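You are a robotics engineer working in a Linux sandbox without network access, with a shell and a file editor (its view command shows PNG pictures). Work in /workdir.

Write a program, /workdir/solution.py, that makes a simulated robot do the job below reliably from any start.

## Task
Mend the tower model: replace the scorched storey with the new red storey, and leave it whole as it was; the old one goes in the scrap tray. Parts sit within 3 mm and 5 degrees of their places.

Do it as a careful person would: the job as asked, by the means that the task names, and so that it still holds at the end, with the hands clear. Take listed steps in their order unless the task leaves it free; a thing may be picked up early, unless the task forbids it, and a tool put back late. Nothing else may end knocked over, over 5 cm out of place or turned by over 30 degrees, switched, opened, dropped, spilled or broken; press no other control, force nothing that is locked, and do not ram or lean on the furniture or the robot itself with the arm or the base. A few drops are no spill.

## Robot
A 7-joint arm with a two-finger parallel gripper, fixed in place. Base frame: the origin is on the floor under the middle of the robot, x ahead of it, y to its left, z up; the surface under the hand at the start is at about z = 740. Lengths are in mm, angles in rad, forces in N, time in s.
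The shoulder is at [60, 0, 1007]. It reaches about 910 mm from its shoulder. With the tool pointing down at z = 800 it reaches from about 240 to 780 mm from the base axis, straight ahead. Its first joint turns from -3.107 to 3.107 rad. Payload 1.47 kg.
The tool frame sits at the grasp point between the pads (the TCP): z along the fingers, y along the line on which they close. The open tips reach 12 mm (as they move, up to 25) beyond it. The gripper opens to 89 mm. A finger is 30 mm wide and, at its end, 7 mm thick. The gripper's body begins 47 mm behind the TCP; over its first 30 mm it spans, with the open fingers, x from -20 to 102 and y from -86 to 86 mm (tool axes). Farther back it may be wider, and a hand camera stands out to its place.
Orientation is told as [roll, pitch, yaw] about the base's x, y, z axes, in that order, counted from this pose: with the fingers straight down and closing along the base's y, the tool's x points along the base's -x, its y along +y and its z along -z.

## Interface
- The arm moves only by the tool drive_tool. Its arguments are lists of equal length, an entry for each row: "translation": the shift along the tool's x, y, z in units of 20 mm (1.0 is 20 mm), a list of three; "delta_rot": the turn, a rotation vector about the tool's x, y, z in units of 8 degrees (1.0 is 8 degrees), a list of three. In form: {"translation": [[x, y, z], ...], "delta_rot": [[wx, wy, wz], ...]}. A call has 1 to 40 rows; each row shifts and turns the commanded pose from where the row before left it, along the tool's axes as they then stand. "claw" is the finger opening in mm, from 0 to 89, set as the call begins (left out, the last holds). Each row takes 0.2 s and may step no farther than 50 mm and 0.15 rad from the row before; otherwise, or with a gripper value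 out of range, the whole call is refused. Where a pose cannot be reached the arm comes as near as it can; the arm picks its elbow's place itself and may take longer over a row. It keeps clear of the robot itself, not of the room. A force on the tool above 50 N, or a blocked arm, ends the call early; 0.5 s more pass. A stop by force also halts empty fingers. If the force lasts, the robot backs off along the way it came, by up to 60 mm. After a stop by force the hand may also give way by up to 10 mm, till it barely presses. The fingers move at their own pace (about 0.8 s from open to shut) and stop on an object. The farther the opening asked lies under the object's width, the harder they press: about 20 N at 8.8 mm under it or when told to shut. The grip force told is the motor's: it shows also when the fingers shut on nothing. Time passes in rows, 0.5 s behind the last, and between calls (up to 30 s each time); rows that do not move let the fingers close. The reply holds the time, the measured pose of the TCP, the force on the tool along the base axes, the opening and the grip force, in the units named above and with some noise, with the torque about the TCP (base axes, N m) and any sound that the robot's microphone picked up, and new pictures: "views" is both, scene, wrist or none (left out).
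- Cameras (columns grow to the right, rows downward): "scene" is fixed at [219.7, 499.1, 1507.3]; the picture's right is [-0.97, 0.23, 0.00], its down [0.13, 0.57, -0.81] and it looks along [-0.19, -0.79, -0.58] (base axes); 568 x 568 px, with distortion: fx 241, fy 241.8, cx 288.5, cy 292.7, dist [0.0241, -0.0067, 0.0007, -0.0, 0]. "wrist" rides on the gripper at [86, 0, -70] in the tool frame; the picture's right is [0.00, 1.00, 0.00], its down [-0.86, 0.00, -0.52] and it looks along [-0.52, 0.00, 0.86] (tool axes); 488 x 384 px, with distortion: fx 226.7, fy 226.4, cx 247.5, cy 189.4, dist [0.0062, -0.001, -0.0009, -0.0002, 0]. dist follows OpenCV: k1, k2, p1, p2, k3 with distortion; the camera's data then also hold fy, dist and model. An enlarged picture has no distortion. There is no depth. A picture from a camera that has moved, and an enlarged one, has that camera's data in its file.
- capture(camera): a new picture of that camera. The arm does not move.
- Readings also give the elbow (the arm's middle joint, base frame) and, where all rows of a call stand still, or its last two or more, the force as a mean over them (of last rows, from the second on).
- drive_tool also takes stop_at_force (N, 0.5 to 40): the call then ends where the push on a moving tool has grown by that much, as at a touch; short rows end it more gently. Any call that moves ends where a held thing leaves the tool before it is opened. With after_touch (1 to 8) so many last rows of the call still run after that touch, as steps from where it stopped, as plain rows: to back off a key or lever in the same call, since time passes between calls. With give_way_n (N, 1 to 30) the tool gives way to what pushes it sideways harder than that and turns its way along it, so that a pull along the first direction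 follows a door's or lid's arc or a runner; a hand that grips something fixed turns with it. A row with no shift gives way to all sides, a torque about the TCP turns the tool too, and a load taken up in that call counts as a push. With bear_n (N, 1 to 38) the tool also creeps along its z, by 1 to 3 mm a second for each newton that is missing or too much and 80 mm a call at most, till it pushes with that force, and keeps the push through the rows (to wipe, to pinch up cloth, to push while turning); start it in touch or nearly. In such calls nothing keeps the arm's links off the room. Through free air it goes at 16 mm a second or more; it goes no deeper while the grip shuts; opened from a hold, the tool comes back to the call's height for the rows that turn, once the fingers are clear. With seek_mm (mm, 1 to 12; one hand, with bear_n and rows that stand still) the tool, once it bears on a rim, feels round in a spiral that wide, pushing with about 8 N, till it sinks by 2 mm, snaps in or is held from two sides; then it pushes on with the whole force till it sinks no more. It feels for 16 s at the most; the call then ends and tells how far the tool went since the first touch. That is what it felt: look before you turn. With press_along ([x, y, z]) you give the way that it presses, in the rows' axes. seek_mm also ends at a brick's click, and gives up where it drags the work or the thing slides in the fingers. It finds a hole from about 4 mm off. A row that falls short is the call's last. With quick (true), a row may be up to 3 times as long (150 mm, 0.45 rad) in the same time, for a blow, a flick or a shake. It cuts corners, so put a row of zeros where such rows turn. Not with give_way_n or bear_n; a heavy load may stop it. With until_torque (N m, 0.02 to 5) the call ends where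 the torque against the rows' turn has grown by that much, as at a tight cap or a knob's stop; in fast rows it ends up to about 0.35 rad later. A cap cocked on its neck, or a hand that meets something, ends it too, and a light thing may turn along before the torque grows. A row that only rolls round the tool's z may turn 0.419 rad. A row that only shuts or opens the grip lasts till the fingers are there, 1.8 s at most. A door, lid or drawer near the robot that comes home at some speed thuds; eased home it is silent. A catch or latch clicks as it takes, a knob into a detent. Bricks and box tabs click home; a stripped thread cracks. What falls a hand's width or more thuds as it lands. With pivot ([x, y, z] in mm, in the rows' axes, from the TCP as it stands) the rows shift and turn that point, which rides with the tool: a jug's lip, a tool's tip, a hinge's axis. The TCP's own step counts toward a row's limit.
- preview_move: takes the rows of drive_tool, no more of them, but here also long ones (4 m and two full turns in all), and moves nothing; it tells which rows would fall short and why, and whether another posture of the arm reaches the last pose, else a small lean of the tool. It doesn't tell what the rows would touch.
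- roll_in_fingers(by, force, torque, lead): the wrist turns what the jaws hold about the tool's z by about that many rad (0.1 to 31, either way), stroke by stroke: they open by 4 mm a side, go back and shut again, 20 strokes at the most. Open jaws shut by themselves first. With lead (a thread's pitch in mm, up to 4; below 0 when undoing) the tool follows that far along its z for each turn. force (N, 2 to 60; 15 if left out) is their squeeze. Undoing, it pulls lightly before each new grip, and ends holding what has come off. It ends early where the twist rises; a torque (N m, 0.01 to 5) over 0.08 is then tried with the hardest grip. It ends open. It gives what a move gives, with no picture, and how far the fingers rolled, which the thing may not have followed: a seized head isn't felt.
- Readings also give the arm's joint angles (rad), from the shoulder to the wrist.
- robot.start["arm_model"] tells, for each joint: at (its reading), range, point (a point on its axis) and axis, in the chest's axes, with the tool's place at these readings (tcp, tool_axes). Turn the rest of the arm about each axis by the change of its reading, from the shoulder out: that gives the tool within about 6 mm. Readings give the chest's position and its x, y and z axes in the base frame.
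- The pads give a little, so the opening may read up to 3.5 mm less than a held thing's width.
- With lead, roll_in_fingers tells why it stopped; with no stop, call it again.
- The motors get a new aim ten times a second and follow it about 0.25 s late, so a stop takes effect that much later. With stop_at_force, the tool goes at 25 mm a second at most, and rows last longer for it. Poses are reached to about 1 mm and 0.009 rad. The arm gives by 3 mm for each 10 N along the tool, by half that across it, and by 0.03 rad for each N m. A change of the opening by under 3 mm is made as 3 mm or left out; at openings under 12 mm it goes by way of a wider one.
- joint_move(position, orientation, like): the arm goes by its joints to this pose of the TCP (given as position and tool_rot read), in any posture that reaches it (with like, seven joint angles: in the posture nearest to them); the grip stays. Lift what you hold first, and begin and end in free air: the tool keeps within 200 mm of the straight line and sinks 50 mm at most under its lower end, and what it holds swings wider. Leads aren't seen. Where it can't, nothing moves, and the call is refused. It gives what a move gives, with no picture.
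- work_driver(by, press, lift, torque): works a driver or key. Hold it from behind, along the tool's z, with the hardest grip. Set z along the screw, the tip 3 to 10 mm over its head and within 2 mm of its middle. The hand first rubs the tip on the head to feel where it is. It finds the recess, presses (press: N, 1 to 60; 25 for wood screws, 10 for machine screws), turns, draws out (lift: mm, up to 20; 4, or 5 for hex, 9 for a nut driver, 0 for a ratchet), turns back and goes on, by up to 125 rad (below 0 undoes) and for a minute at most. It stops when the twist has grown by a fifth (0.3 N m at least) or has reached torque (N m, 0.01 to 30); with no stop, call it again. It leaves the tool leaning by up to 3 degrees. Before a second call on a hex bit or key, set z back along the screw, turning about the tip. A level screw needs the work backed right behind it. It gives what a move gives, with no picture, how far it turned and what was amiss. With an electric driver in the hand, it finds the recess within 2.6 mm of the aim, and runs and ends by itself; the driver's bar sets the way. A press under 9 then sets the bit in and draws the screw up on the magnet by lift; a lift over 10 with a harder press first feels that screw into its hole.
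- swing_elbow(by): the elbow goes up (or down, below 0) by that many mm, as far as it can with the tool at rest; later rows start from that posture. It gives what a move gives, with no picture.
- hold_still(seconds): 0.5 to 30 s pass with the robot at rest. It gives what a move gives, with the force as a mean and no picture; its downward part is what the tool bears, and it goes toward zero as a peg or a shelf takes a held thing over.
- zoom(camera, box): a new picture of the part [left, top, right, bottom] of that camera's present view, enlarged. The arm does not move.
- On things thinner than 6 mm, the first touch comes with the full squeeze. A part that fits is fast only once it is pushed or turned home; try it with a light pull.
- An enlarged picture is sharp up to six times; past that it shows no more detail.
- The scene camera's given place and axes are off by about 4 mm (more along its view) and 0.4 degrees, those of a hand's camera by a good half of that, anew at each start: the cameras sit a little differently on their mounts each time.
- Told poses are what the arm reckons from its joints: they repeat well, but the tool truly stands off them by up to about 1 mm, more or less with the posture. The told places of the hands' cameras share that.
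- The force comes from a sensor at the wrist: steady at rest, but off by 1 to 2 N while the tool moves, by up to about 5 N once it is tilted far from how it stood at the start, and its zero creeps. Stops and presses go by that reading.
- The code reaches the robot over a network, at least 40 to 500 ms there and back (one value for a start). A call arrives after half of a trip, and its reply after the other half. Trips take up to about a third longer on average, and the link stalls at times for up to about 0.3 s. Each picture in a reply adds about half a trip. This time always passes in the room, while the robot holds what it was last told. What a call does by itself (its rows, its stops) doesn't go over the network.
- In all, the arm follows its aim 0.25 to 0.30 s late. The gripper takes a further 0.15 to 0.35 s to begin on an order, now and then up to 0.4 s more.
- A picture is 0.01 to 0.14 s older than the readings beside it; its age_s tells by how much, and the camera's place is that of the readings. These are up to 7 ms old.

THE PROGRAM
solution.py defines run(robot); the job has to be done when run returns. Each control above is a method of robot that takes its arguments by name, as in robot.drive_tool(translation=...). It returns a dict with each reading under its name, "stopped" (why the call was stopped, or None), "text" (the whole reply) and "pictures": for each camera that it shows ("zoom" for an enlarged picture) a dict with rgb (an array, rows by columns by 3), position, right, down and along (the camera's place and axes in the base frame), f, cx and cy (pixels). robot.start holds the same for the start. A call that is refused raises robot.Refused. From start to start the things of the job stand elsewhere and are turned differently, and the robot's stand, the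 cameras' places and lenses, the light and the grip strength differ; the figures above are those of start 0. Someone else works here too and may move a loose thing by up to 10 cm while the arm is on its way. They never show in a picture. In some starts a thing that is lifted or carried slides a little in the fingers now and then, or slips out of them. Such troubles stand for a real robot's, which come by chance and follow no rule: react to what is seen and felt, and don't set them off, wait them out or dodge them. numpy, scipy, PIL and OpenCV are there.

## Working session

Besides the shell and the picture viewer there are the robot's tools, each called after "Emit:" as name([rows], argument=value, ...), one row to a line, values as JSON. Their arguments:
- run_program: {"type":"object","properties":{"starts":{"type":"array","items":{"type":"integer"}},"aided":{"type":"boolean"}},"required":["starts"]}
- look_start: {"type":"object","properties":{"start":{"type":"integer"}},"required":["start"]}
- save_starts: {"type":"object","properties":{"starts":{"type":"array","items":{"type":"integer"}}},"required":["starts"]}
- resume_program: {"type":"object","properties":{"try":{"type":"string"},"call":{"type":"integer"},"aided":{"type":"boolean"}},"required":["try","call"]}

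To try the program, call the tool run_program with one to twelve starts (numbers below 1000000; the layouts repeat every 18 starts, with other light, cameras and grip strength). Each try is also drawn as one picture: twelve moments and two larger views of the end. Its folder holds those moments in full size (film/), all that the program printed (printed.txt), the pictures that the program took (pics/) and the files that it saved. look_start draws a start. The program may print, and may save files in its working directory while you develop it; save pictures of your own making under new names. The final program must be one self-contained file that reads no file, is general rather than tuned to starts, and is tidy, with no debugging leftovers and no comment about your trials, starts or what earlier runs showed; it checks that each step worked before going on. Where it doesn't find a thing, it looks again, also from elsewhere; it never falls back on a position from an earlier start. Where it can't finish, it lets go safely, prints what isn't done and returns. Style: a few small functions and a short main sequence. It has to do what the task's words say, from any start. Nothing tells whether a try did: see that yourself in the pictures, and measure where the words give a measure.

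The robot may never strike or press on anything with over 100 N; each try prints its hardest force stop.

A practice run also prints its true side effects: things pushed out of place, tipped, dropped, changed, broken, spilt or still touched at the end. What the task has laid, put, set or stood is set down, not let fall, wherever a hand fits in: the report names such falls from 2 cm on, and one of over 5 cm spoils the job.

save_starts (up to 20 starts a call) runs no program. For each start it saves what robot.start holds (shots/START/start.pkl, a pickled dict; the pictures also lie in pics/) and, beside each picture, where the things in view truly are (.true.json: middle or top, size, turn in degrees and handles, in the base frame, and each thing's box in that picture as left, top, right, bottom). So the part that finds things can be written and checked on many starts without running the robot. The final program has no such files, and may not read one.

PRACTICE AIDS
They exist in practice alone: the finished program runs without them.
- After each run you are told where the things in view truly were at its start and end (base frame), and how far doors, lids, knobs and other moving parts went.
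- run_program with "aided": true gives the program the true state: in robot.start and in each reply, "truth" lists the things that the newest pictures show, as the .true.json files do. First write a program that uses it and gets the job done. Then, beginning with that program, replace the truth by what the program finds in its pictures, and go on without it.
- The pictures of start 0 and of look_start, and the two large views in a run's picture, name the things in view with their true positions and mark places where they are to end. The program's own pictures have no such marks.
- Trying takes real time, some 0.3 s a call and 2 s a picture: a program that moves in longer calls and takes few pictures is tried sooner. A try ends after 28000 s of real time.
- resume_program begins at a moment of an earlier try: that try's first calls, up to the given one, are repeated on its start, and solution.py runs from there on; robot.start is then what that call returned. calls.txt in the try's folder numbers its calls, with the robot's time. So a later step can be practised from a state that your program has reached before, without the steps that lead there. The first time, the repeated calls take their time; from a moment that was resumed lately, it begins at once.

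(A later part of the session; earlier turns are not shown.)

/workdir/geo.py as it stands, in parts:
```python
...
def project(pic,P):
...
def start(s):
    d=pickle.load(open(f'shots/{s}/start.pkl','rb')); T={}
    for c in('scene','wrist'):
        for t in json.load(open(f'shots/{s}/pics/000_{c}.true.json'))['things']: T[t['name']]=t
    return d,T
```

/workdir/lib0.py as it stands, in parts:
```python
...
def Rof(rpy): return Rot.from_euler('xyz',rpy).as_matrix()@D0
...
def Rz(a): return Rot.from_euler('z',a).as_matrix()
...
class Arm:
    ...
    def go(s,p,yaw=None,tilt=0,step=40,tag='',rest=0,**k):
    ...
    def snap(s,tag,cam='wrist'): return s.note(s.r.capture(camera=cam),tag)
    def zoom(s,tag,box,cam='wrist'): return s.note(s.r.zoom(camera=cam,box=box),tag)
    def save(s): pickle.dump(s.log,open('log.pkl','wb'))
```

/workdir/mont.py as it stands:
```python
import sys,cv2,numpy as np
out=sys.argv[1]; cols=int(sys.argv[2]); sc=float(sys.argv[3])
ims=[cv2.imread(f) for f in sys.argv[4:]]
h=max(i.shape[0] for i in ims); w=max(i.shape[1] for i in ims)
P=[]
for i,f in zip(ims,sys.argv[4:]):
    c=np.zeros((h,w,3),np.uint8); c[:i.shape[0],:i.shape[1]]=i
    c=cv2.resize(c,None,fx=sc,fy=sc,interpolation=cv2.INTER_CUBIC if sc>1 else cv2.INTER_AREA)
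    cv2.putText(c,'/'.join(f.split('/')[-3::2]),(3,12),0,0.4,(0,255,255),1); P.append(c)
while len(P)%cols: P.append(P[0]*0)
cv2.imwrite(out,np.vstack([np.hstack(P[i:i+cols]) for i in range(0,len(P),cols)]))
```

View /workdir/pics/a.png

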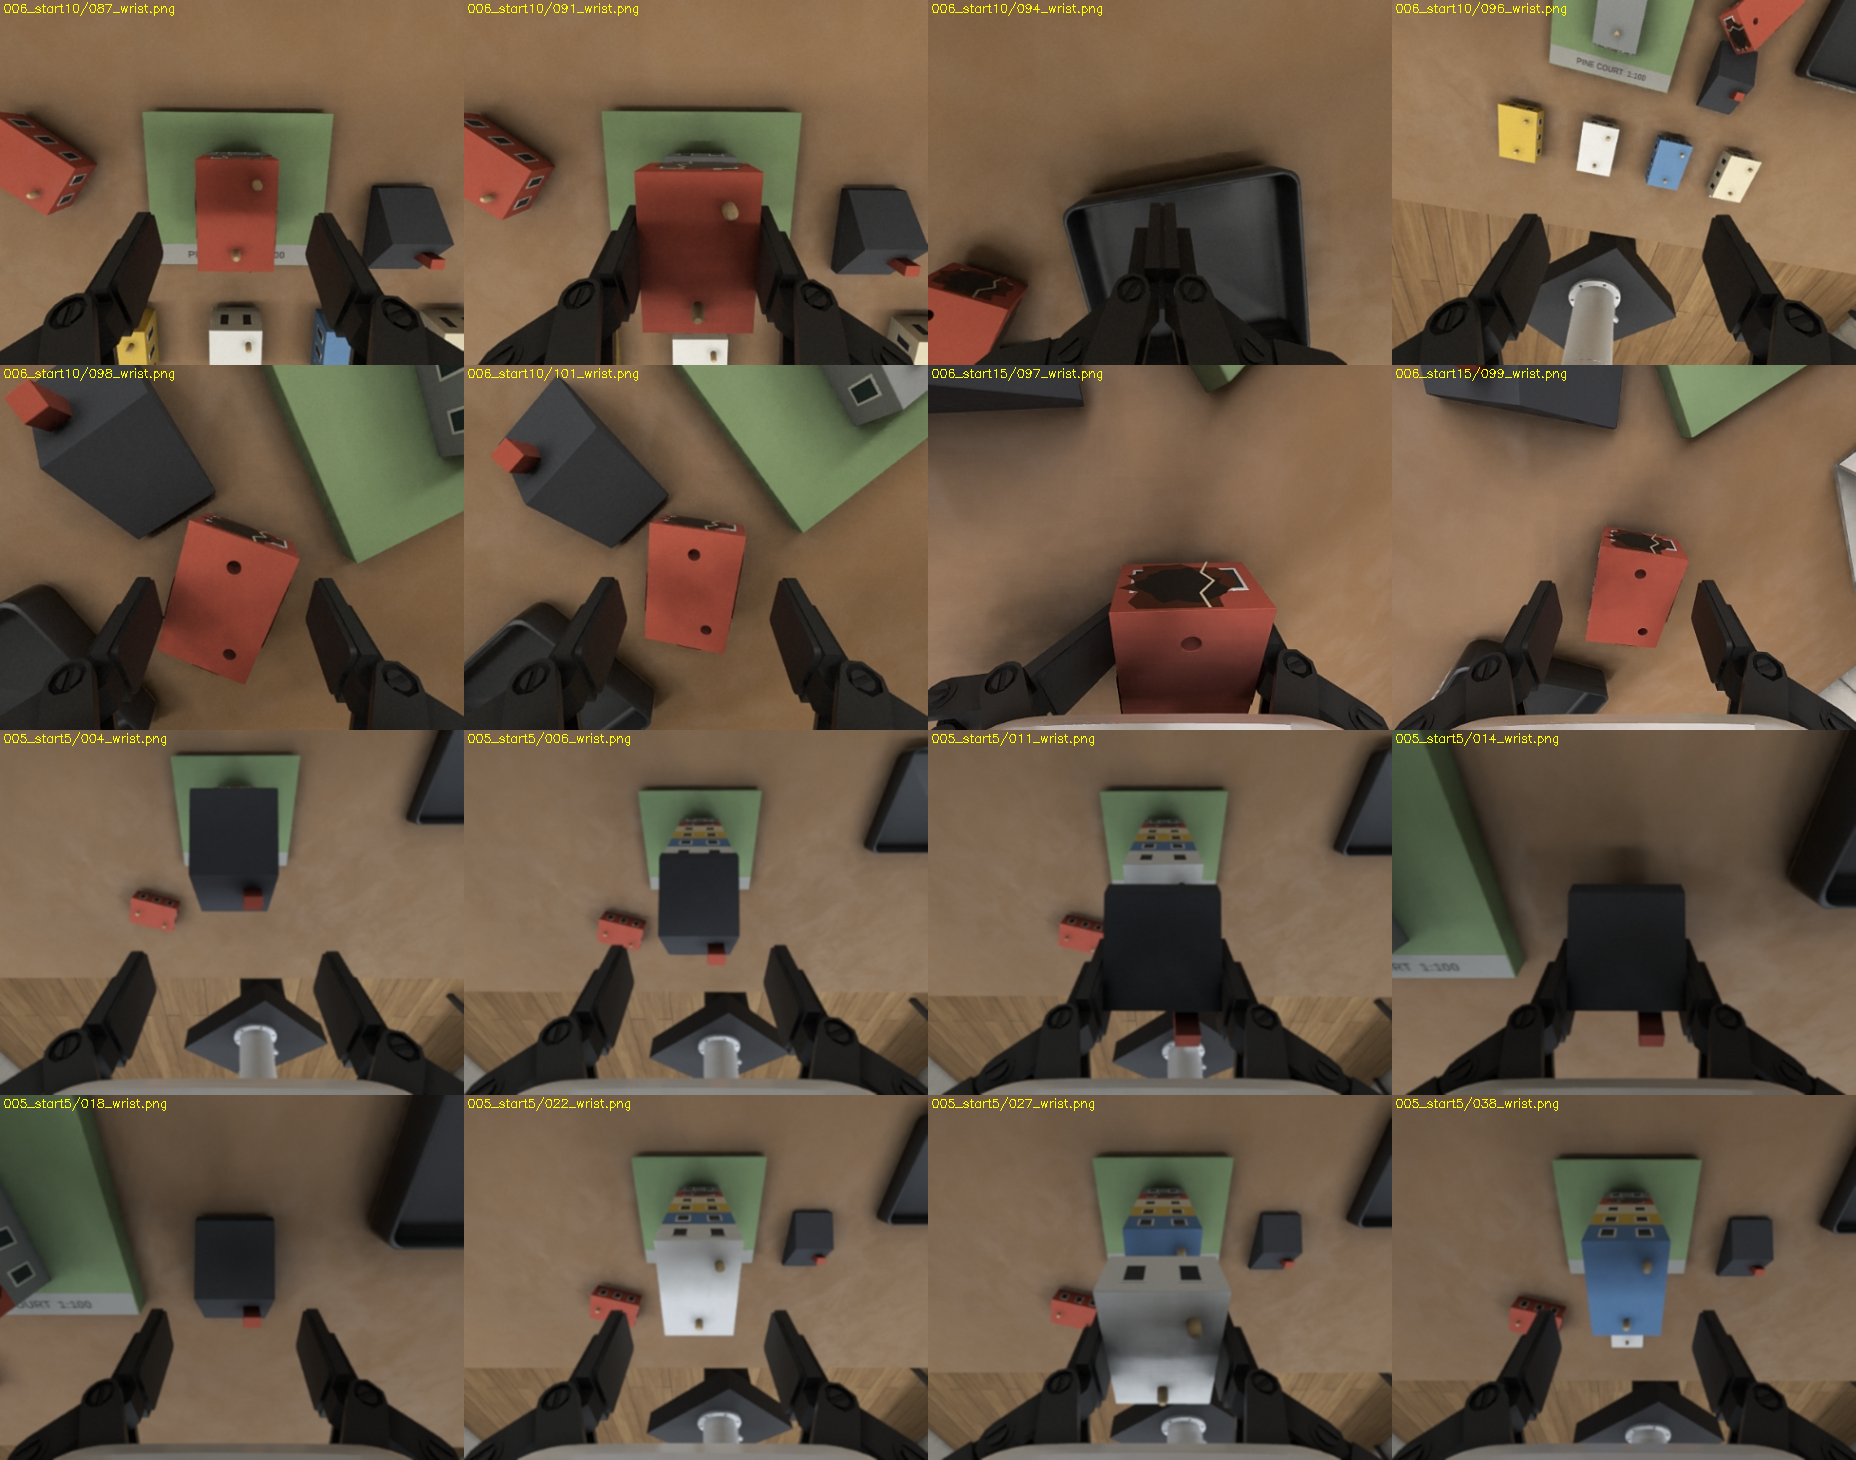

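```bash
cd /workdir; cp body.py body_aided0.py; cat >> lib0.py <<'E'
def proj(pic,P):
    d=np.asarray(P,float)-pic['position']; z=d@pic['along']
    return np.stack([pic['f']*(d@pic['right'])/z+pic['cx'],pic['f']*(d@pic['down'])/z+pic['cy']],-1)
def zoomat(a,tag,P,rad,cam='wrist'):
    pic=a.snap(tag,cam)['pictures'][cam]; uv=proj(pic,P); r=rad*pic['f']/np.linalg.norm(P-pic['position']); h,w=pic['rgb'].shape[:2]
    rx=r*w/h
    box=[max(0,uv[0]-rx),max(0,uv[1]-r),min(w,uv[0]+rx),min(h,uv[1]+r)]
    return a.zoom(tag,[int(b) for b in box],cam)
E
cat > body.py <<'E'
def run(robot):
    a=Arm(robot); T=a.T
    c=np.array(T['grey storey']['centre']); y0=np.radians(-135); Y=y0-np.pi/2
    def at(x,y,z): p=c+Rz(y0)@[x,y,0]; p[2]=z; return p
    a.go([*a.p[:2],1120])
    a.go(at(-90,-120,1060),0.1,0.3); zoomat(a,'roof',at(0,0,960),70)
    a.go(at(-110,-100,950),0.1,0.5); zoomat(a,'mid',at(0,0,900),70)
    a.go(at(-110,-100,890),0.1,0.5); zoomat(a,'low',at(0,0,810),70)
    a.go(at(-110,-100,1060),0.1,0.3)
    a.go(at(110,0,1060),0.8,0.0); 
    a.go(at(130,-50,1060),np.pi/4+.3,0.0); zoomat(a,'roof',at(0,0,960),70)
    a.go(at(150,-20,980),np.pi/4,0.5); zoomat(a,'roof',at(0,0,950),70)
    a.go(at(150,-20,900),np.pi/4,0.4); zoomat(a,'low',at(0,0,830),80)
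    a.go(at(150,-20,1040),np.pi/4,0.0)
    a.go(at(0,0,1030),Y); zoomat(a,'roof',at(0,0,960),70)
    a.go(at(0,-50,1030),Y); zoomat(a,'roof',at(0,0,960),70)
    a.go(at(300,-50,1000),Y); a.go(at(300,0,850),Y); zoomat(a,'tray',at(330,55,750),130)
    a.go(at(300,-50,1000),Y)
    s=robot.start['pictures']['scene']
    p=s['position']+s['along']*330; p[2]=1120
    yw=np.arctan2(*(p-s['position'])[1::-1])
    for op in(89,54,31):
        a.go(p,yw+np.pi,-0.0,claw=op,rest=5); zoomat(a,'hand',p+[0,0,50],130,'scene')
    a.go(p,yw+np.pi/2,-0.0,claw=70,rest=5); zoomat(a,'hand',p+[0,0,80],170,'scene')
    a.save()
E
cat lib0.py body.py > solution.py
```

```text
(no output)
```

Emit:
run_program(starts=[10,5], aided=true)

```text
start 10: the program ran to its end; ended at 48 s after 45 calls; force stops 0; side effects: none; picture: runs/007_start10/film.png
truly, at the start (base frame, mm): grey storey middle [499.0, -357.0, 775.0], turned -135.0 degrees; red storey middle [651.0, -244.0, 759.0], turned 99.0 degrees; cream storey middle [495.0, -354.0, 837.0], turned -135.0 degrees; yellow storey middle [499.0, -357.0, 868.0], turned -135.0 degrees; blue storey middle [495.0, -354.0, 899.0], turned -135.0 degrees; white storey middle [499.0, -357.0, 930.0], turned -135.0 degrees; model roof middle [498.0, -357.0, 964.0], turned -135.0 degrees; scorched storey middle [499.0, -357.0, 806.0], turned -135.0 degrees; scrap tray top [304.0, -629.0, 744.0], turned -135.0 degrees
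truly, at the end (base frame, mm): grey storey middle [499.0, -357.0, 775.0], turned -135.0 degrees; cream storey middle [495.0, -354.0, 837.0], turned -135.0 degrees; yellow storey middle [499.0, -357.0, 868.0], turned -135.0 degrees; blue storey middle [495.0, -354.0, 899.0], turned -135.0 degrees; white storey middle [499.0, -357.0, 930.0], turned -135.0 degrees; model roof middle [498.0, -357.0, 964.0], turned -135.0 degrees; scorched storey middle [499.0, -357.0, 806.0], turned -135.0 degrees; scrap tray top [304.0, -629.0, 744.0], turned -135.0 degrees; scrap tray middle [304.0, -629.0, 754.0], turned -135.0 degrees

start 5: the program ran to its end; ended at 53 s after 45 calls; force stops 0; side effects: none; picture: runs/007_start5/film.png
truly, at the start (base frame, mm): grey storey middle [534.0, -392.0, 775.0], turned -135.0 degrees; red storey middle [525.0, -169.0, 759.0], turned 118.0 degrees; cream storey middle [530.0, -389.0, 837.0], turned -135.0 degrees; yellow storey middle [534.0, -392.0, 868.0], turned -135.0 degrees; blue storey middle [530.0, -389.0, 899.0], turned -135.0 degrees; white storey middle [534.0, -392.0, 930.0], turned -135.0 degrees; model roof middle [534.0, -392.0, 964.0], turned -135.0 degrees; scorched storey middle [534.0, -392.0, 806.0], turned -135.0 degrees; scrap tray top [339.0, -665.0, 744.0], turned -135.0 degrees
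truly, at the end (base frame, mm): grey storey middle [534.0, -392.0, 775.0], turned -135.0 degrees; red storey middle [525.0, -169.0, 759.0], turned 118.0 degrees; cream storey middle [530.0, -389.0, 837.0], turned -135.0 degrees; yellow storey middle [534.0, -392.0, 868.0], turned -135.0 degrees; blue storey middle [530.0, -389.0, 899.0], turned -135.0 degrees; white storey middle [534.0, -392.0, 930.0], turned -135.0 degrees; model roof middle [534.0, -392.0, 964.0], turned -135.0 degrees; scorched storey middle [534.0, -392.0, 806.0], turned -135.0 degrees; scrap tray top [339.0, -665.0, 744.0], turned -135.0 degrees
```

```bash
cd /workdir; python3 mont.py pics/a.png 4 0.9 runs/007_start10/pics/*zoom.png $(ls runs/007_start5/pics/*zoom.png | sed -n '2p;7p;9p')
```

```text
(no output)
```

View /workdir/pics/a.png

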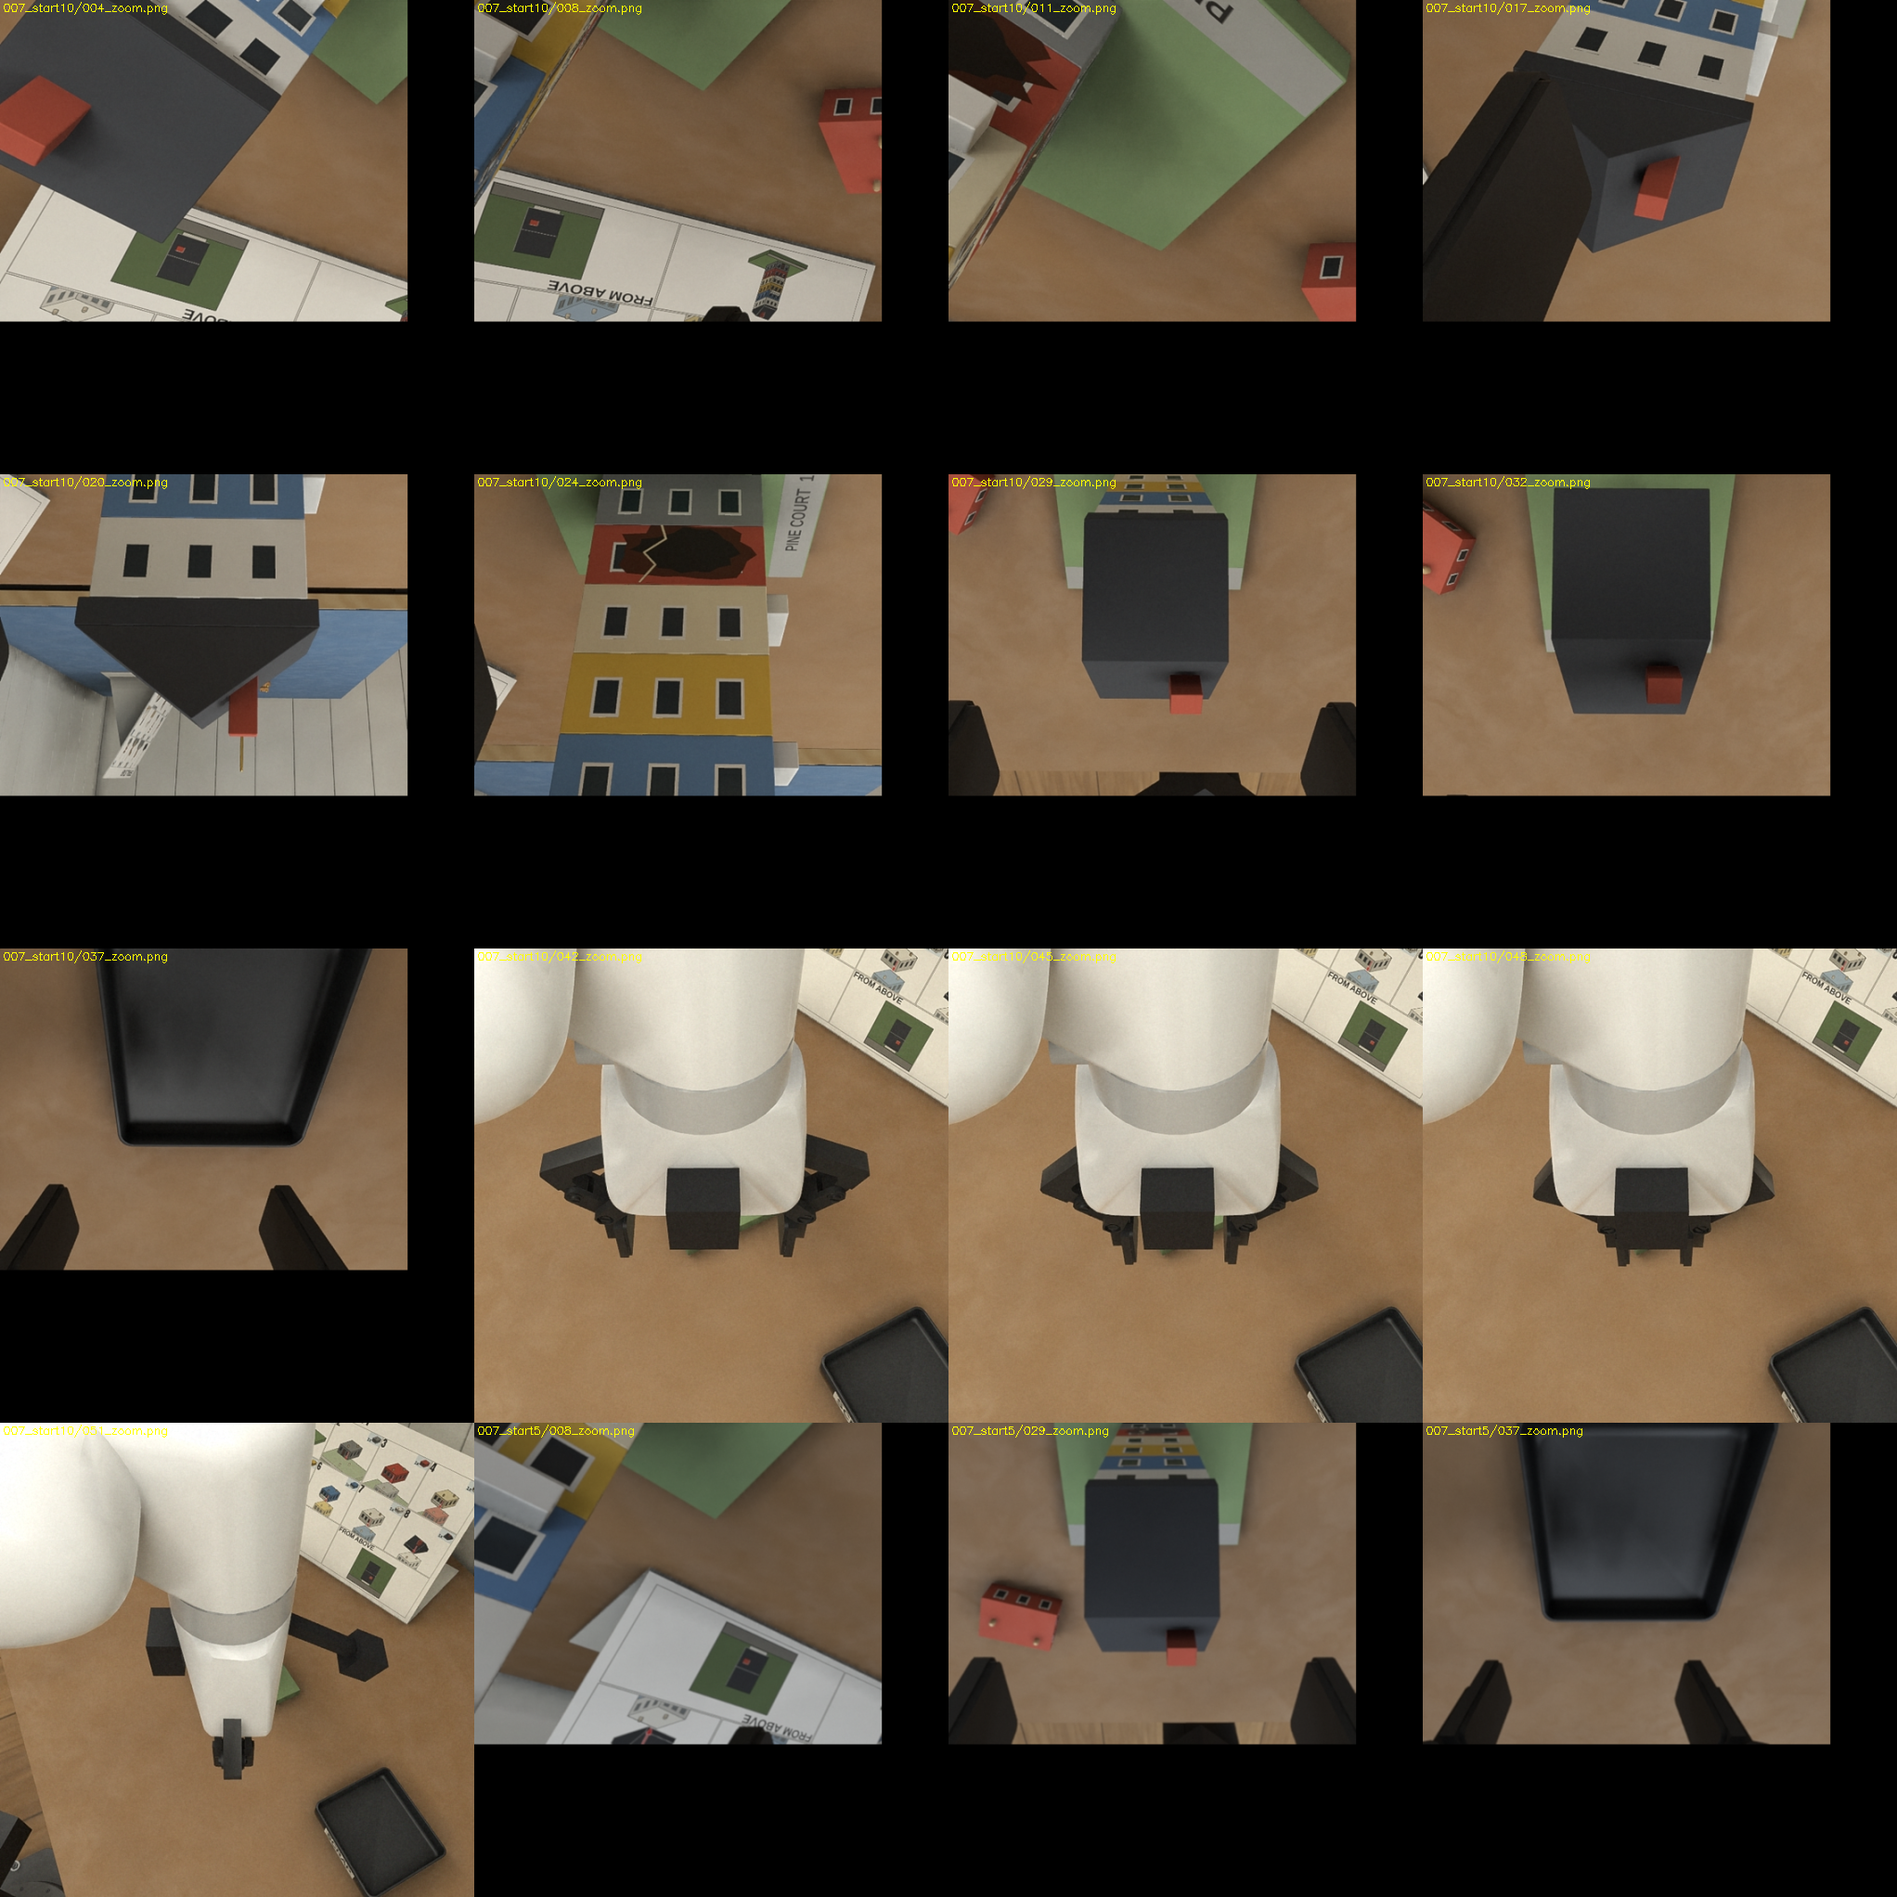

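```bash
cd /workdir; cat > meas.py <<'E'
from geo import *
L=pickle.load(open('runs/007_start10/log.pkl','rb'))
Z=[e['pictures']['zoom'] for e in L if 'zoom' in e['pictures']]
W=[e['pictures']['wrist'] for e in L if 'wrist' in e['pictures']]
c=np.array([498.7,-357.1,0]); y0=np.radians(-135)
ex=np.array([np.cos(y0),np.sin(y0),0]); ey=np.array([-ex[1],ex[0],0]); ez=np.array([0,0,1.])
def rect(pic,o,u,v,ur,vr,res=0.2,grid=10):
    U,V=np.meshgrid(np.arange(*ur,res),np.arange(vr[1],vr[0],-res))
    uv=project(pic,o+U[...,None]*u+V[...,None]*v).astype(np.float32)
    im=cv2.remap(pic['rgb'],uv[...,0],uv[...,1],cv2.INTER_CUBIC)
    im=(255*(im/255.)**0.7).astype(np.uint8); g=im.copy()
    for k in range(int(np.ceil(ur[0]/grid))*grid,int(ur[1]),grid):
        q=int((k-ur[0])/res); cv2.line(g,(q,0),(q,2000),(0,255,255),1); cv2.putText(im,str(k),(q+2,10),0,.35,(0,255,0))
    for k in range(int(np.ceil(vr[0]/grid))*grid,int(vr[1]),grid):
        q=int((vr[1]-k)/res); cv2.line(g,(0,q),(2000,q),(0,255,255),1); cv2.putText(im,str(k),(2,q-2),0,.35,(0,255,0))
    return (0.7*im+0.3*g).astype(np.uint8)
def save(ims,f='pics/a.png'):
    h=max(i.shape[0] for i in ims)
    cv2.imwrite(f,np.hstack([np.pad(i,((0,h-i.shape[0]),(0,5),(0,0))) for i in ims])[...,::-1])
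if __name__=='__main__':
    L2=pickle.load(open('runs/003_start2/log.pkl','rb'))
    a=rect(Z[4],c+27*ex+942*ez,ey,ez,(-60,60),(-60,55))
    b=rect(Z[5],c+27*ex+818*ez,ey,ez,(-60,60),(-60,75))
    p=json.load(open('runs/002_start2/pics/008_zoom.json')); p={k:np.array(v) if isinstance(v,list) else v for k,v in p.items()}; p['rgb']=cv2.imread('runs/002_start2/pics/008_zoom.png')[...,::-1].copy()
    d=rect(p,c-40*ey+818*ez,ex,ez,(-40,40),(-70,45))
    save([a,b,d])
E
python3 meas.py
```

```text
(no output)
```

View /workdir/pics/a.png

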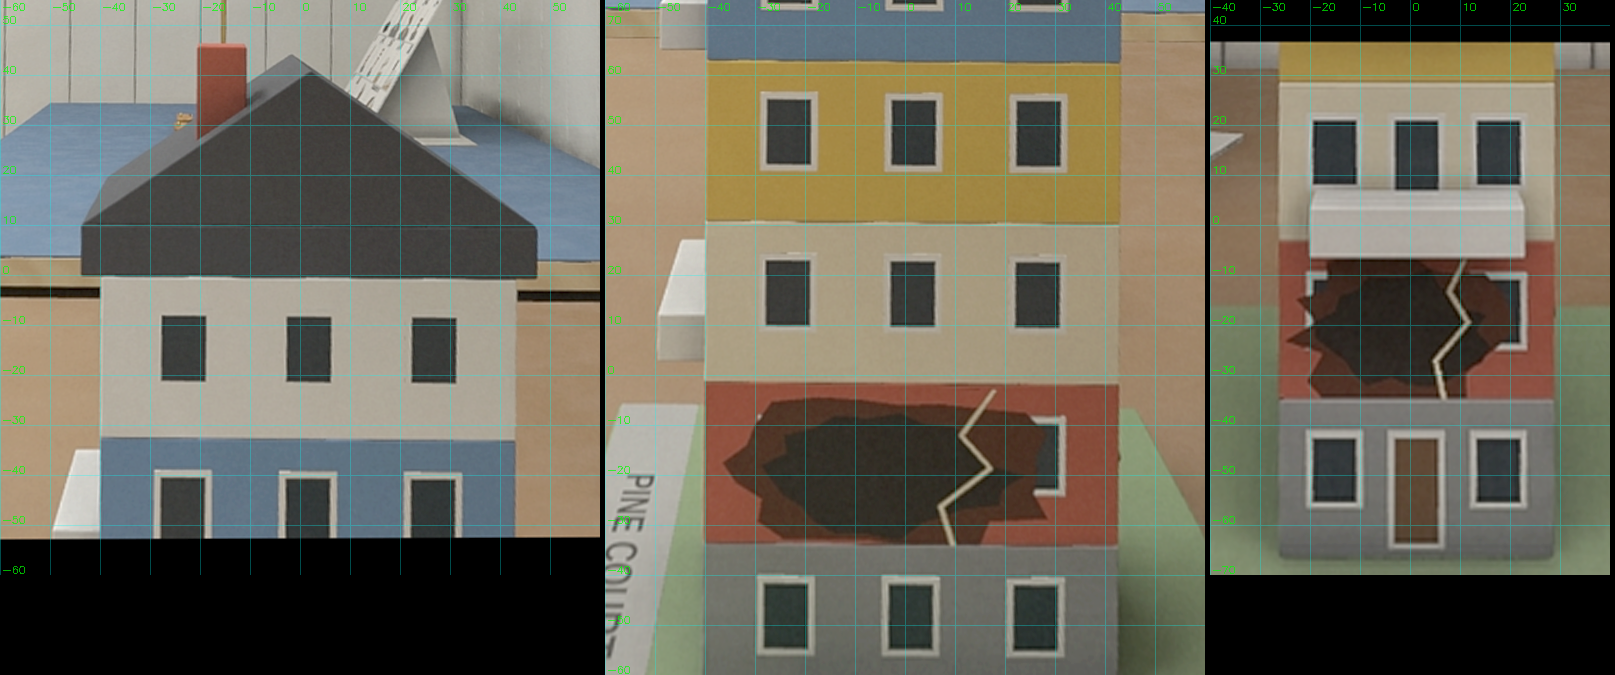

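```bash
cd /workdir; cat > meas2.py <<'E'
from meas import *
def load(f):
    p=json.load(open(f+'.json')); p={k:np.array(v) if isinstance(v,list) else v for k,v in p.items()}; p['rgb']=cv2.imread(f+'.png')[...,::-1].copy(); return p
p=load('runs/002_start2/pics/017_zoom'); y=np.radians(-162); u=np.array([np.cos(y),np.sin(y),0]); v=np.array([-u[1],u[0],0])
a=rect(p,np.array([627,-83,771.]),u,v,(-40,40),(-55,55))
p=load('runs/002_start2/pics/003_zoom')
b=rect(p,c+756*ez,ex,ey,(-100,100),(-110,110),0.4,20)
L2=pickle.load(open('runs/003_start2/log.pkl','rb'))
t=np.array([304,-629,768.])
d=rect(load('runs/003_start2/pics/013_wrist'),t,ex,ey,(-100,100),(-110,110),0.4,20)
e=rect(Z[7],c+(942+44)*ez,ex,ey,(-40,40),(-55,55))
save([a,b,d,e])
E
python3 meas2.py
cat > colstat.py <<'E'
from geo import *
import glob
from collections import defaultdict
S=defaultdict(list)
for d in sorted(glob.glob('runs/00[56]_*')):
    L=pickle.load(open(d+'/log.pkl','rb'))
    ref=np.median(L[0]['pictures']['wrist']['rgb'][:200].reshape(-1,3),0); lr=np.log(ref+4.)
    print(d,ref)
    for e in L[1:]:
        p=e['pictures'].get('wrist')
        if p is None or not e['tag'].startswith(('hover','left','lifted')): continue
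        n=e['tag'].split(' ',1)[1]
        im=cv2.GaussianBlur(p['rgb'].astype(np.float32),(0,0),1)
        T={t['name']:t for t in e['truth']}
        def add(key,P):
            uv=project(p,P).round().astype(int)
            for x,y in uv:
                if 0<=x<488 and 0<=y<384:
                    l=np.log(im[y,x]+4)-lr; S[key].append([l[0]-l[1],l[2]-l[1],l.mean()])
        t=T.get(n)
        if not t or t['tilt']>1: continue
        y=np.radians(t['yaw']); u=np.array([np.cos(y),np.sin(y),0]); v=np.array([-u[1],u[0],0]); o=np.array(t['centre']); o[2]=t['foot_top_z'][0]
        if t['size'][1]>89: o+=5*v
        if 'roof' in n: add(n,[o+a*u+20*v+[0,0,26] for a in(-15,0,15)])
        else:
            add(n+' top',[o+a*u+b*v+[0,0,31] for a,b in[(-15,25),(0,0),(15,-15),(-15,-15)]])
            if 'sco' not in n: add(n+' side',[o+40*v+[0,0,17]])
        if e['tag'].startswith('hover') and 'grey storey' in T and o[2]>780:
            g=np.array(T['grey storey']['centre']); y=np.radians(-135); u=np.array([np.cos(y),np.sin(y),0]); v=np.array([-u[1],u[0],0]); g[2]=756
            add('green',[g+a*u+55*v for a in(-70,-50,50,70)]); g[2]=740
            add('table',[g+a*u+110*v for a in(0,50,100,150)])
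        if e['tag']=='left scorched storey':
            o[2]=744; add('tray',[o+a*u+b*v for a,b in[(-45,30),(45,30),(45,0),(-45,0)]])
for k,v in sorted(S.items()):
    q=np.percentile(v,[2,50,98],axis=0); print('%-20s'%k,' | '.join(' '.join('%5.2f'%x for x in q[:,i]) for i in range(3)))
E
python3 colstat.py
```

```text
runs/005_start0 [113.  94.  71.]
runs/005_start1 [127. 101.  73.]
runs/005_start2 [117.  90.  65.]
runs/005_start3 [155. 127.  94.]
runs/005_start4 [128. 104.  81.]
runs/005_start5 [116.  95.  72.]
runs/006_start10 [142. 112.  80.]
runs/006_start11 [148. 115.  81.]
runs/006_start12 [123.  96.  69.]
runs/006_start13 [121.  95.  68.]
runs/006_start14 [163. 130.  91.]
runs/006_start15 [154. 121.  91.]
runs/006_start16 [120.  98.  69.]
runs/006_start17 [116.  89.  62.]
runs/006_start6 [125.  91.  62.]
runs/006_start7 [134. 108.  80.]
runs/006_start8 [132. 101.  72.]
runs/006_start9 [121.  92.  65.]
blue storey side     -0.50 -0.45 -0.39 |  0.43  0.46  0.51 | -1.06 -0.48 -0.26
blue storey top      -0.53 -0.51 -0.47 |  0.51  0.54  0.56 | -0.68  0.04  0.32
cream storey side    -0.14 -0.11 -0.07 |  0.00  0.04  0.06 | -0.46 -0.03  0.17
cream storey top     -0.20 -0.18 -0.15 |  0.10  0.14  0.17 | -0.25  0.44  0.71
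green                -0.39 -0.38 -0.36 | -0.07 -0.05 -0.02 | -0.22 -0.06  0.11
model roof           -0.27 -0.23 -0.18 |  0.24  0.30  0.35 | -1.35 -1.03 -0.77
red storey side       0.48  0.53  0.59 | -0.08  0.00  0.09 | -0.91 -0.64 -0.22
red storey top        0.41  0.48  0.51 |  0.04  0.09  0.13 | -0.98 -0.26  0.05
scorched storey top   0.46  0.50  0.54 |  0.00  0.06  0.10 | -1.00 -0.43 -0.03
table                -0.01  0.00  0.02 | -0.03  0.00  0.03 | -0.24 -0.08  0.09
tray                 -0.25 -0.23 -0.21 |  0.27  0.30  0.33 | -0.86 -0.57 -0.36
white storey side    -0.19 -0.17 -0.12 |  0.12  0.17  0.20 | -0.39  0.09  0.25
white storey top     -0.24 -0.22 -0.20 |  0.22  0.27  0.29 | -0.20  0.52  0.80
yellow storey side   -0.00  0.02  0.06 | -0.71 -0.62 -0.57 | -0.83 -0.41 -0.23
yellow storey top    -0.08 -0.06 -0.02 | -0.52 -0.47 -0.41 | -0.60  0.10  0.37
```

View /workdir/pics/a.png

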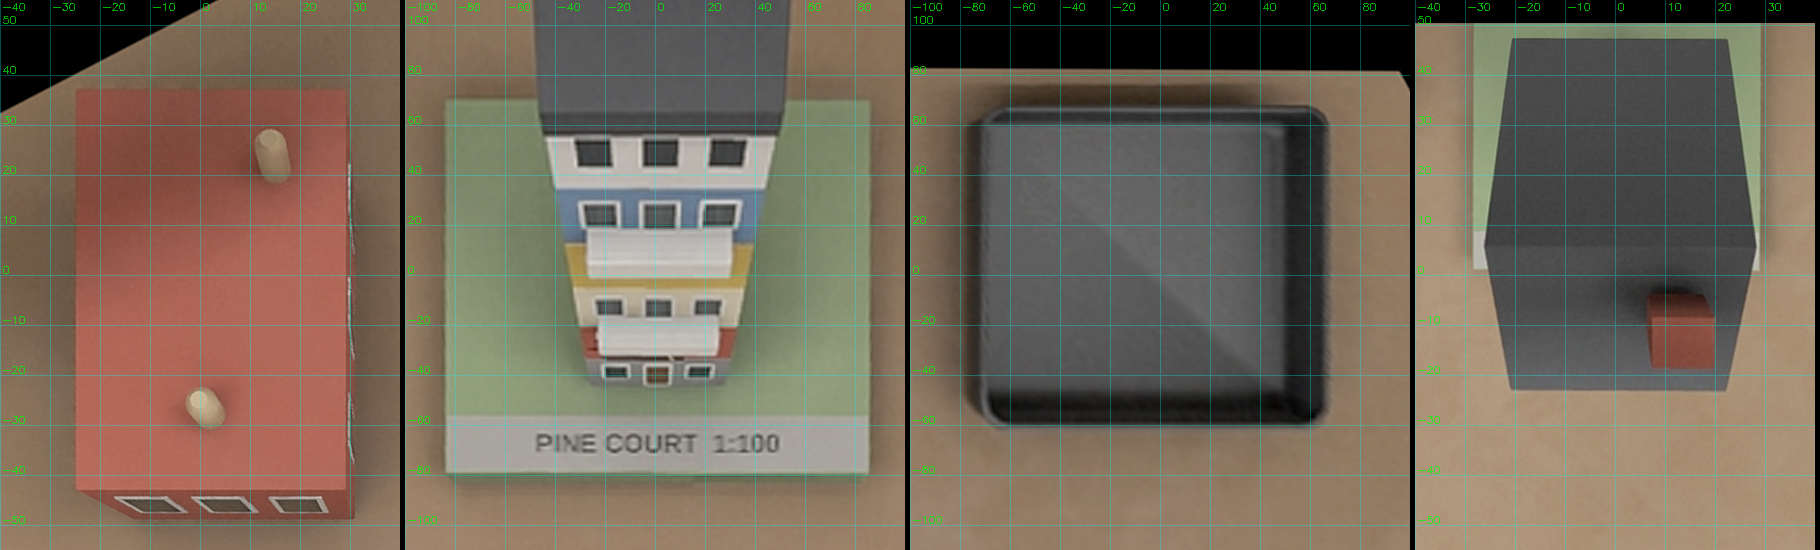

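```bash
cd /workdir; cat > body.py <<'E'
def run(robot):
    a=Arm(robot); T=a.T
    c=np.array(T['grey storey']['centre']); y0=np.radians(-135); Y=y0-np.pi/2
    def at(x,y,z): p=c+Rz(y0)@[x,y,0]; p[2]=z; return p
    a.go([*a.p[:2],1120])
    o=robot.zoom(camera='wrist',box=[0,0,488,384]); print(o['text'],{k:v for k,v in o['pictures']['zoom'].items() if k!='rgb'},o['pictures']['zoom']['rgb'].shape, list(o))
    o=robot.zoom(camera='wrist',box=[10.5,0,120,300]); print(o['text'],{k:v for k,v in o['pictures']['zoom'].items() if k!='rgb'},o['pictures']['zoom']['rgb'].shape)
    o=robot.preview_move(translation=[[0,0,1],[-30,0,0]],delta_rot=[[0,0,0],[0,0,0]]); print(o)
    o=robot.preview_move(translation=[[0,0,1],[-1,0,0]],delta_rot=[[0,0,0],[0,0,0]]); print(o)
    o=robot.preview_move(translation=[[0,0,1],[-1,0,0]],delta_rot=[[0,0,0],[0,0,20]]); print(o)
    a.go(at(0,-100,1060),Y); a.go(at(0,0,1020),Y); a.go(at(0,0,969.5),Y)
    for cl in(45,35,20,0): o=a.go(a.p,claw=cl,rest=3); print(cl,o['opening'],o['gripper_force'])
    a.go(a.p,claw=72); a.go(at(0,0,1020)); a.go(at(0,-200,1020))
    rng=np.random.default_rng(0)
    for k in range(4):
        g=at(0,-60,1000)+rng.normal(size=3)*[10,10,0]
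        a.go(at(100,-200,1000)); o=a.go(g+[0,0,20]); E=[np.array(o['position'])-g]
        for z in (14,10,8,7,7,7):
            e=np.array(o['position'])-g; o=a.go([*(a.p-e*0.8)[:2],g[2]+z]); E.append(np.array(o['position'])-g)
        o=a.go([*a.p[:2],g[2]],step=2,stop_at_force=4); E.append(np.array(o['position'])-g)
        print(' '.join('(%.1f %.1f)'%tuple(e[:2]) for e in E))
    a.go(at(200,-150,1060))
    s=robot.start['pictures']['scene']
    p=s['position']+s['along']*400; p[2]=1120
    d=p-s['position']; yw=np.arctan2(d[1],d[0])
    for op in(89,54):
        a.go(p,yw+np.pi,-0.0,claw=op,rest=5); a.zoom('f',[0,0,488,384])
    a.save()
E
cat lib0.py body.py > solution.py
```

```text
(no output)
```

Emit:
run_program(starts=[10], aided=true)

```text
start 10: the program ran to its end; ended at 78 s after 57 calls; force stops 0; side effects: none; picture: runs/008_start10/film.png
truly, at the start (base frame, mm): grey storey middle [499.0, -357.0, 775.0], turned -135.0 degrees; red storey middle [651.0, -244.0, 759.0], turned 99.0 degrees; cream storey middle [495.0, -354.0, 837.0], turned -135.0 degrees; yellow storey middle [499.0, -357.0, 868.0], turned -135.0 degrees; blue storey middle [495.0, -354.0, 899.0], turned -135.0 degrees; white storey middle [499.0, -357.0, 930.0], turned -135.0 degrees; model roof middle [498.0, -357.0, 964.0], turned -135.0 degrees; scorched storey middle [499.0, -357.0, 806.0], turned -135.0 degrees; scrap tray top [304.0, -629.0, 744.0], turned -135.0 degrees
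truly, at the end (base frame, mm): grey storey middle [499.0, -357.0, 775.0], turned -135.0 degrees; scorched storey middle [499.0, -357.0, 806.0], turned -135.0 degrees; scrap tray top [304.0, -629.0, 744.0], turned -135.0 degrees; scrap tray middle [304.0, -629.0, 754.0], turned -135.0 degrees; tower baseboard middle [499.0, -357.0, 752.0], turned -135.0 degrees
, 'size': [54.0, 80.0, 39.0], 'yaw': -135.0, 'tilt': 0, 'foot_top_z': [911.0, 950.0]}, {'name': 'model roof', 'centre': [498.0, -357.0, 964.0], 'size': [54.0, 88.0, 44.0], 'yaw': -135.0, 'tilt': 0, 'foot_top_z': [942.0, 986.0]}, {'name': 'scorched storey', 'centre': [499.0, -357.0, 806.0], 'size': [54.0, 80.0, 39.0], 'yaw': -135.0, 'tilt': 0, 'foot_top_z': [787.0, 826.0]}, {'name': 'scrap tray', 'top': [304.0, -629.0, 744.0], 'size': [132.0, 122.0], 'yaw': -135.0}], 'pictures': {}}
{'stopped': None, 'text': "would fall short: row 2 (row 2: the arm would meet the robot's body; short by 11.0 mm and 1.518 rad; another posture of the arm reaches the last pose)", 'would fall short': "row 2 (row 2: the arm would meet the robot's body; short by 11.0 mm and 1.518 rad; another posture of the arm reaches the last pose)", 'truth': [{'name': 'grey storey', 'centre': [499.0, -357.0, 775.0], 'size': [54.0, 80.0, 39.0], 'yaw': -135.0, 'tilt': 0, 'foot_top_z': [756.0, 795.0]}, {'name': 'red storey', 'centre': [651.0, -244.0, 759.0], 'size': [54.0, 80.0, 39.0], 'yaw': 99.0, 'tilt': 0, 'foot_top_z': [740.0, 779.0]}, {'name': 'cream storey', 'centre': [495.0, -354.0, 837.0], 'size': [54.0, 90.0, 39.0], 'yaw': -135.0, 'tilt': 0, 'foot_top_z': [818.0, 857.0]}, {'name': 'yellow storey', 'centre': [499.0, -357.0, 868.0], 'size': [54.0, 80.0, 39.0], 'yaw': -135.0, 'tilt': 0, 'foot_top_z': [849.0, 888.0]}, {'name': 'blue storey', 'centre':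 [495.0, -354.0, 899.0], 'size': [54.0, 90.0, 39.0], 'yaw': -135.0, 'tilt': 0, 'foot_top_z': [880.0, 919.0]}, {'name': 'white storey', 'centre': [499.0, -357.0, 930.0], 'size': [54.0, 80.0, 39.0], 'yaw': -135.0, 'tilt': 0, 'foot_top_z': [911.0, 950.0]}, {'name': 'model roof', 'centre': [498.0, -357.0, 964.0], 'size': [54.0, 88.0, 44.0], 'yaw': -135.0, 'tilt': 0, 'foot_top_z': [942.0, 986.0]}, {'name': 'scorched storey', 'centre': [499.0, -357.0, 806.0], 'size': [54.0, 80.0, 39.0], 'yaw': -135.0, 'tilt': 0, 'foot_top_z': [787.0, 826.0]}, {'name': 'scrap tray', 'top': [304.0, -629.0, 744.0], 'size': [132.0, 122.0], 'yaw': -135.0}], 'pictures': {}}
45 54.0 23.8
35 54.0 24.1
20 54.0 23.8
0 54.0 24.4
(0.2 0.2) (-0.3 0.3) (-0.2 0.3) (0.4 -0.7) (-0.2 0.2) (-0.2 0.2) (-0.2 0.2) (-0.1 -0.0)
(0.5 -0.2) (0.4 -0.1) (-0.6 -0.5) (0.4 -0.1) (-0.1 1.0) (0.3 0.1) (-0.7 -0.4) (-0.5 -0.4)
(-0.2 1.0) (-0.1 0.1) (-0.0 -0.1) (-0.1 -0.1) (-0.2 -0.1) (-0.2 -0.1) (0.6 0.0) (-0.1 -0.2)
(-0.9 0.6) (0.5 0.0) (-0.3 -0.4) (0.3 0.7) (-0.6 -0.8) (0.6 -0.2) (0.4 0.7) (-0.0 0.5)
```

```bash
cd /workdir; cat runs/008_start10/printed.txt | cut -c1-900; cat > meas3.py <<'E'
from meas import *
from lib0 import Rof
L=pickle.load(open('runs/003_start2/log.pkl','rb'))
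ims=[]
for e in [e for e in L if e['tag']=='tip'][:3]:
    R=Rof(e['tool_rot']); p=np.array(e['position'])
    ims.append(rect(e['pictures']['wrist'],p+15*R[:,0],R[:,1],-R[:,2],(-10,100),(-35,65)))
save(ims)
E
python3 meas3.py; rm -f moves.txt
```

```text
1.01 times; it has an f, cx and cy of its own {'position': array([ 336.8,  -29.1, 1190.1]), 'right': array([0.0012, 1.    , 0.0014]), 'down': array([ 0.8561, -0.0017,  0.5169]), 'along': array([ 5.169e-01,  5.000e-04, -8.561e-01]), 'f': 227.9, 'cx': 247.2, 'cy': 189.5, 'age_s': 0.109} (385, 488, 3) ['stopped', 'text', '1.01 times; it has an f, cx and cy of its own', 'truth', 'pictures']
1.29 times; it has an f, cx and cy of its own {'position': array([ 336.8,  -29.1, 1190.2]), 'right': array([1.4e-03, 1.0e+00, 9.0e-04]), 'down': array([ 0.856 , -0.0016,  0.517 ]), 'along': array([ 0.517, -0.   , -0.856]), 'f': 292.3, 'cx': 321.3, 'cy': 242.5, 'age_s': 0.104} (385, 488, 3)
{'stopped': None, 'text': 'would fall short: row 2 (row 2: the arm is stretched; short by 335.0 mm and 0.0 rad; no clear posture reaches the last pose from here)', 'would fall short': 'row 2 (row 2: the arm is stretched; short by 335.0 mm and 0.0 rad; no clear posture reaches the last pose from here)', 'truth': [{'name': 'grey storey', 'centre': [499.0, -357.0, 775.0], 'size': [54.0, 80.0, 39.0], 'yaw': -135.0, 'tilt': 0, 'foot_top_z': [756.0, 795.0]}, {'name': 'red storey', 'centre': [651.0, -244.0, 759.0], 'size': [54.0, 80.0, 39.0], 'yaw': 99.0, 'tilt': 0, 'foot_top_z': [740.0, 779.0]}, {'name': 'cream storey', 'centre': [495.0, -354.0, 837.0], 'size': [54.0, 90.0, 39.0], 'yaw': -135.0, 'tilt': 0, 'foot_top_z': [818.0, 857.0]}, {'name': 'yellow storey', 'centre': [499.0, -357.0, 868.0], 'size': [54.0, 80.0, 39.0], 'yaw': -135.0, 'tilt': 0, 'foot_top_z':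 [849.0, 888.0]}, {'name': 'blue
{'stopped': None, 'text': 'every row is in reach', 'every row is in reach': '', 'truth': [{'name': 'grey storey', 'centre': [499.0, -357.0, 775.0], 'size': [54.0, 80.0, 39.0], 'yaw': -135.0, 'tilt': 0, 'foot_top_z': [756.0, 795.0]}, {'name': 'red storey', 'centre': [651.0, -244.0, 759.0], 'size': [54.0, 80.0, 39.0], 'yaw': 99.0, 'tilt': 0, 'foot_top_z': [740.0, 779.0]}, {'name': 'cream storey', 'centre': [495.0, -354.0, 837.0], 'size': [54.0, 90.0, 39.0], 'yaw': -135.0, 'tilt': 0, 'foot_top_z': [818.0, 857.0]}, {'name': 'yellow storey', 'centre': [499.0, -357.0, 868.0], 'size': [54.0, 80.0, 39.0], 'yaw': -135.0, 'tilt': 0, 'foot_top_z': [849.0, 888.0]}, {'name': 'blue storey', 'centre': [495.0, -354.0, 899.0], 'size': [54.0, 90.0, 39.0], 'yaw': -135.0, 'tilt': 0, 'foot_top_z': [880.0, 919.0]}, {'name': 'white storey', 'centre': [499.0, -357.0, 930.0], 'size': [54.0, 80.0, 39.0], 'yaw': -
{'stopped': None, 'text': "would fall short: row 2 (row 2: the arm would meet the robot's body; short by 11.0 mm and 1.518 rad; another posture of the arm reaches the last pose)", 'would fall short': "row 2 (row 2: the arm would meet the robot's body; short by 11.0 mm and 1.518 rad; another posture of the arm reaches the last pose)", 'truth': [{'name': 'grey storey', 'centre': [499.0, -357.0, 775.0], 'size': [54.0, 80.0, 39.0], 'yaw': -135.0, 'tilt': 0, 'foot_top_z': [756.0, 795.0]}, {'name': 'red storey', 'centre': [651.0, -244.0, 759.0], 'size': [54.0, 80.0, 39.0], 'yaw': 99.0, 'tilt': 0, 'foot_top_z': [740.0, 779.0]}, {'name': 'cream storey', 'centre': [495.0, -354.0, 837.0], 'size': [54.0, 90.0, 39.0], 'yaw': -135.0, 'tilt': 0, 'foot_top_z': [818.0, 857.0]}, {'name': 'yellow storey', 'centre': [499.0, -357.0, 868.0], 'size': [54.0, 80.0, 39.0], 'yaw':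 -135.0, 'tilt': 0, 'foot_top_z':
45 54.0 23.8
35 54.0 24.1
20 54.0 23.8
0 54.0 24.4
(0.2 0.2) (-0.3 0.3) (-0.2 0.3) (0.4 -0.7) (-0.2 0.2) (-0.2 0.2) (-0.2 0.2) (-0.1 -0.0)
(0.5 -0.2) (0.4 -0.1) (-0.6 -0.5) (0.4 -0.1) (-0.1 1.0) (0.3 0.1) (-0.7 -0.4) (-0.5 -0.4)
(-0.2 1.0) (-0.1 0.1) (-0.0 -0.1) (-0.1 -0.1) (-0.2 -0.1) (-0.2 -0.1) (0.6 0.0) (-0.1 -0.2)
(-0.9 0.6) (0.5 0.0) (-0.3 -0.4) (0.3 0.7) (-0.6 -0.8) (0.6 -0.2) (0.4 0.7) (-0.0 0.5)
```

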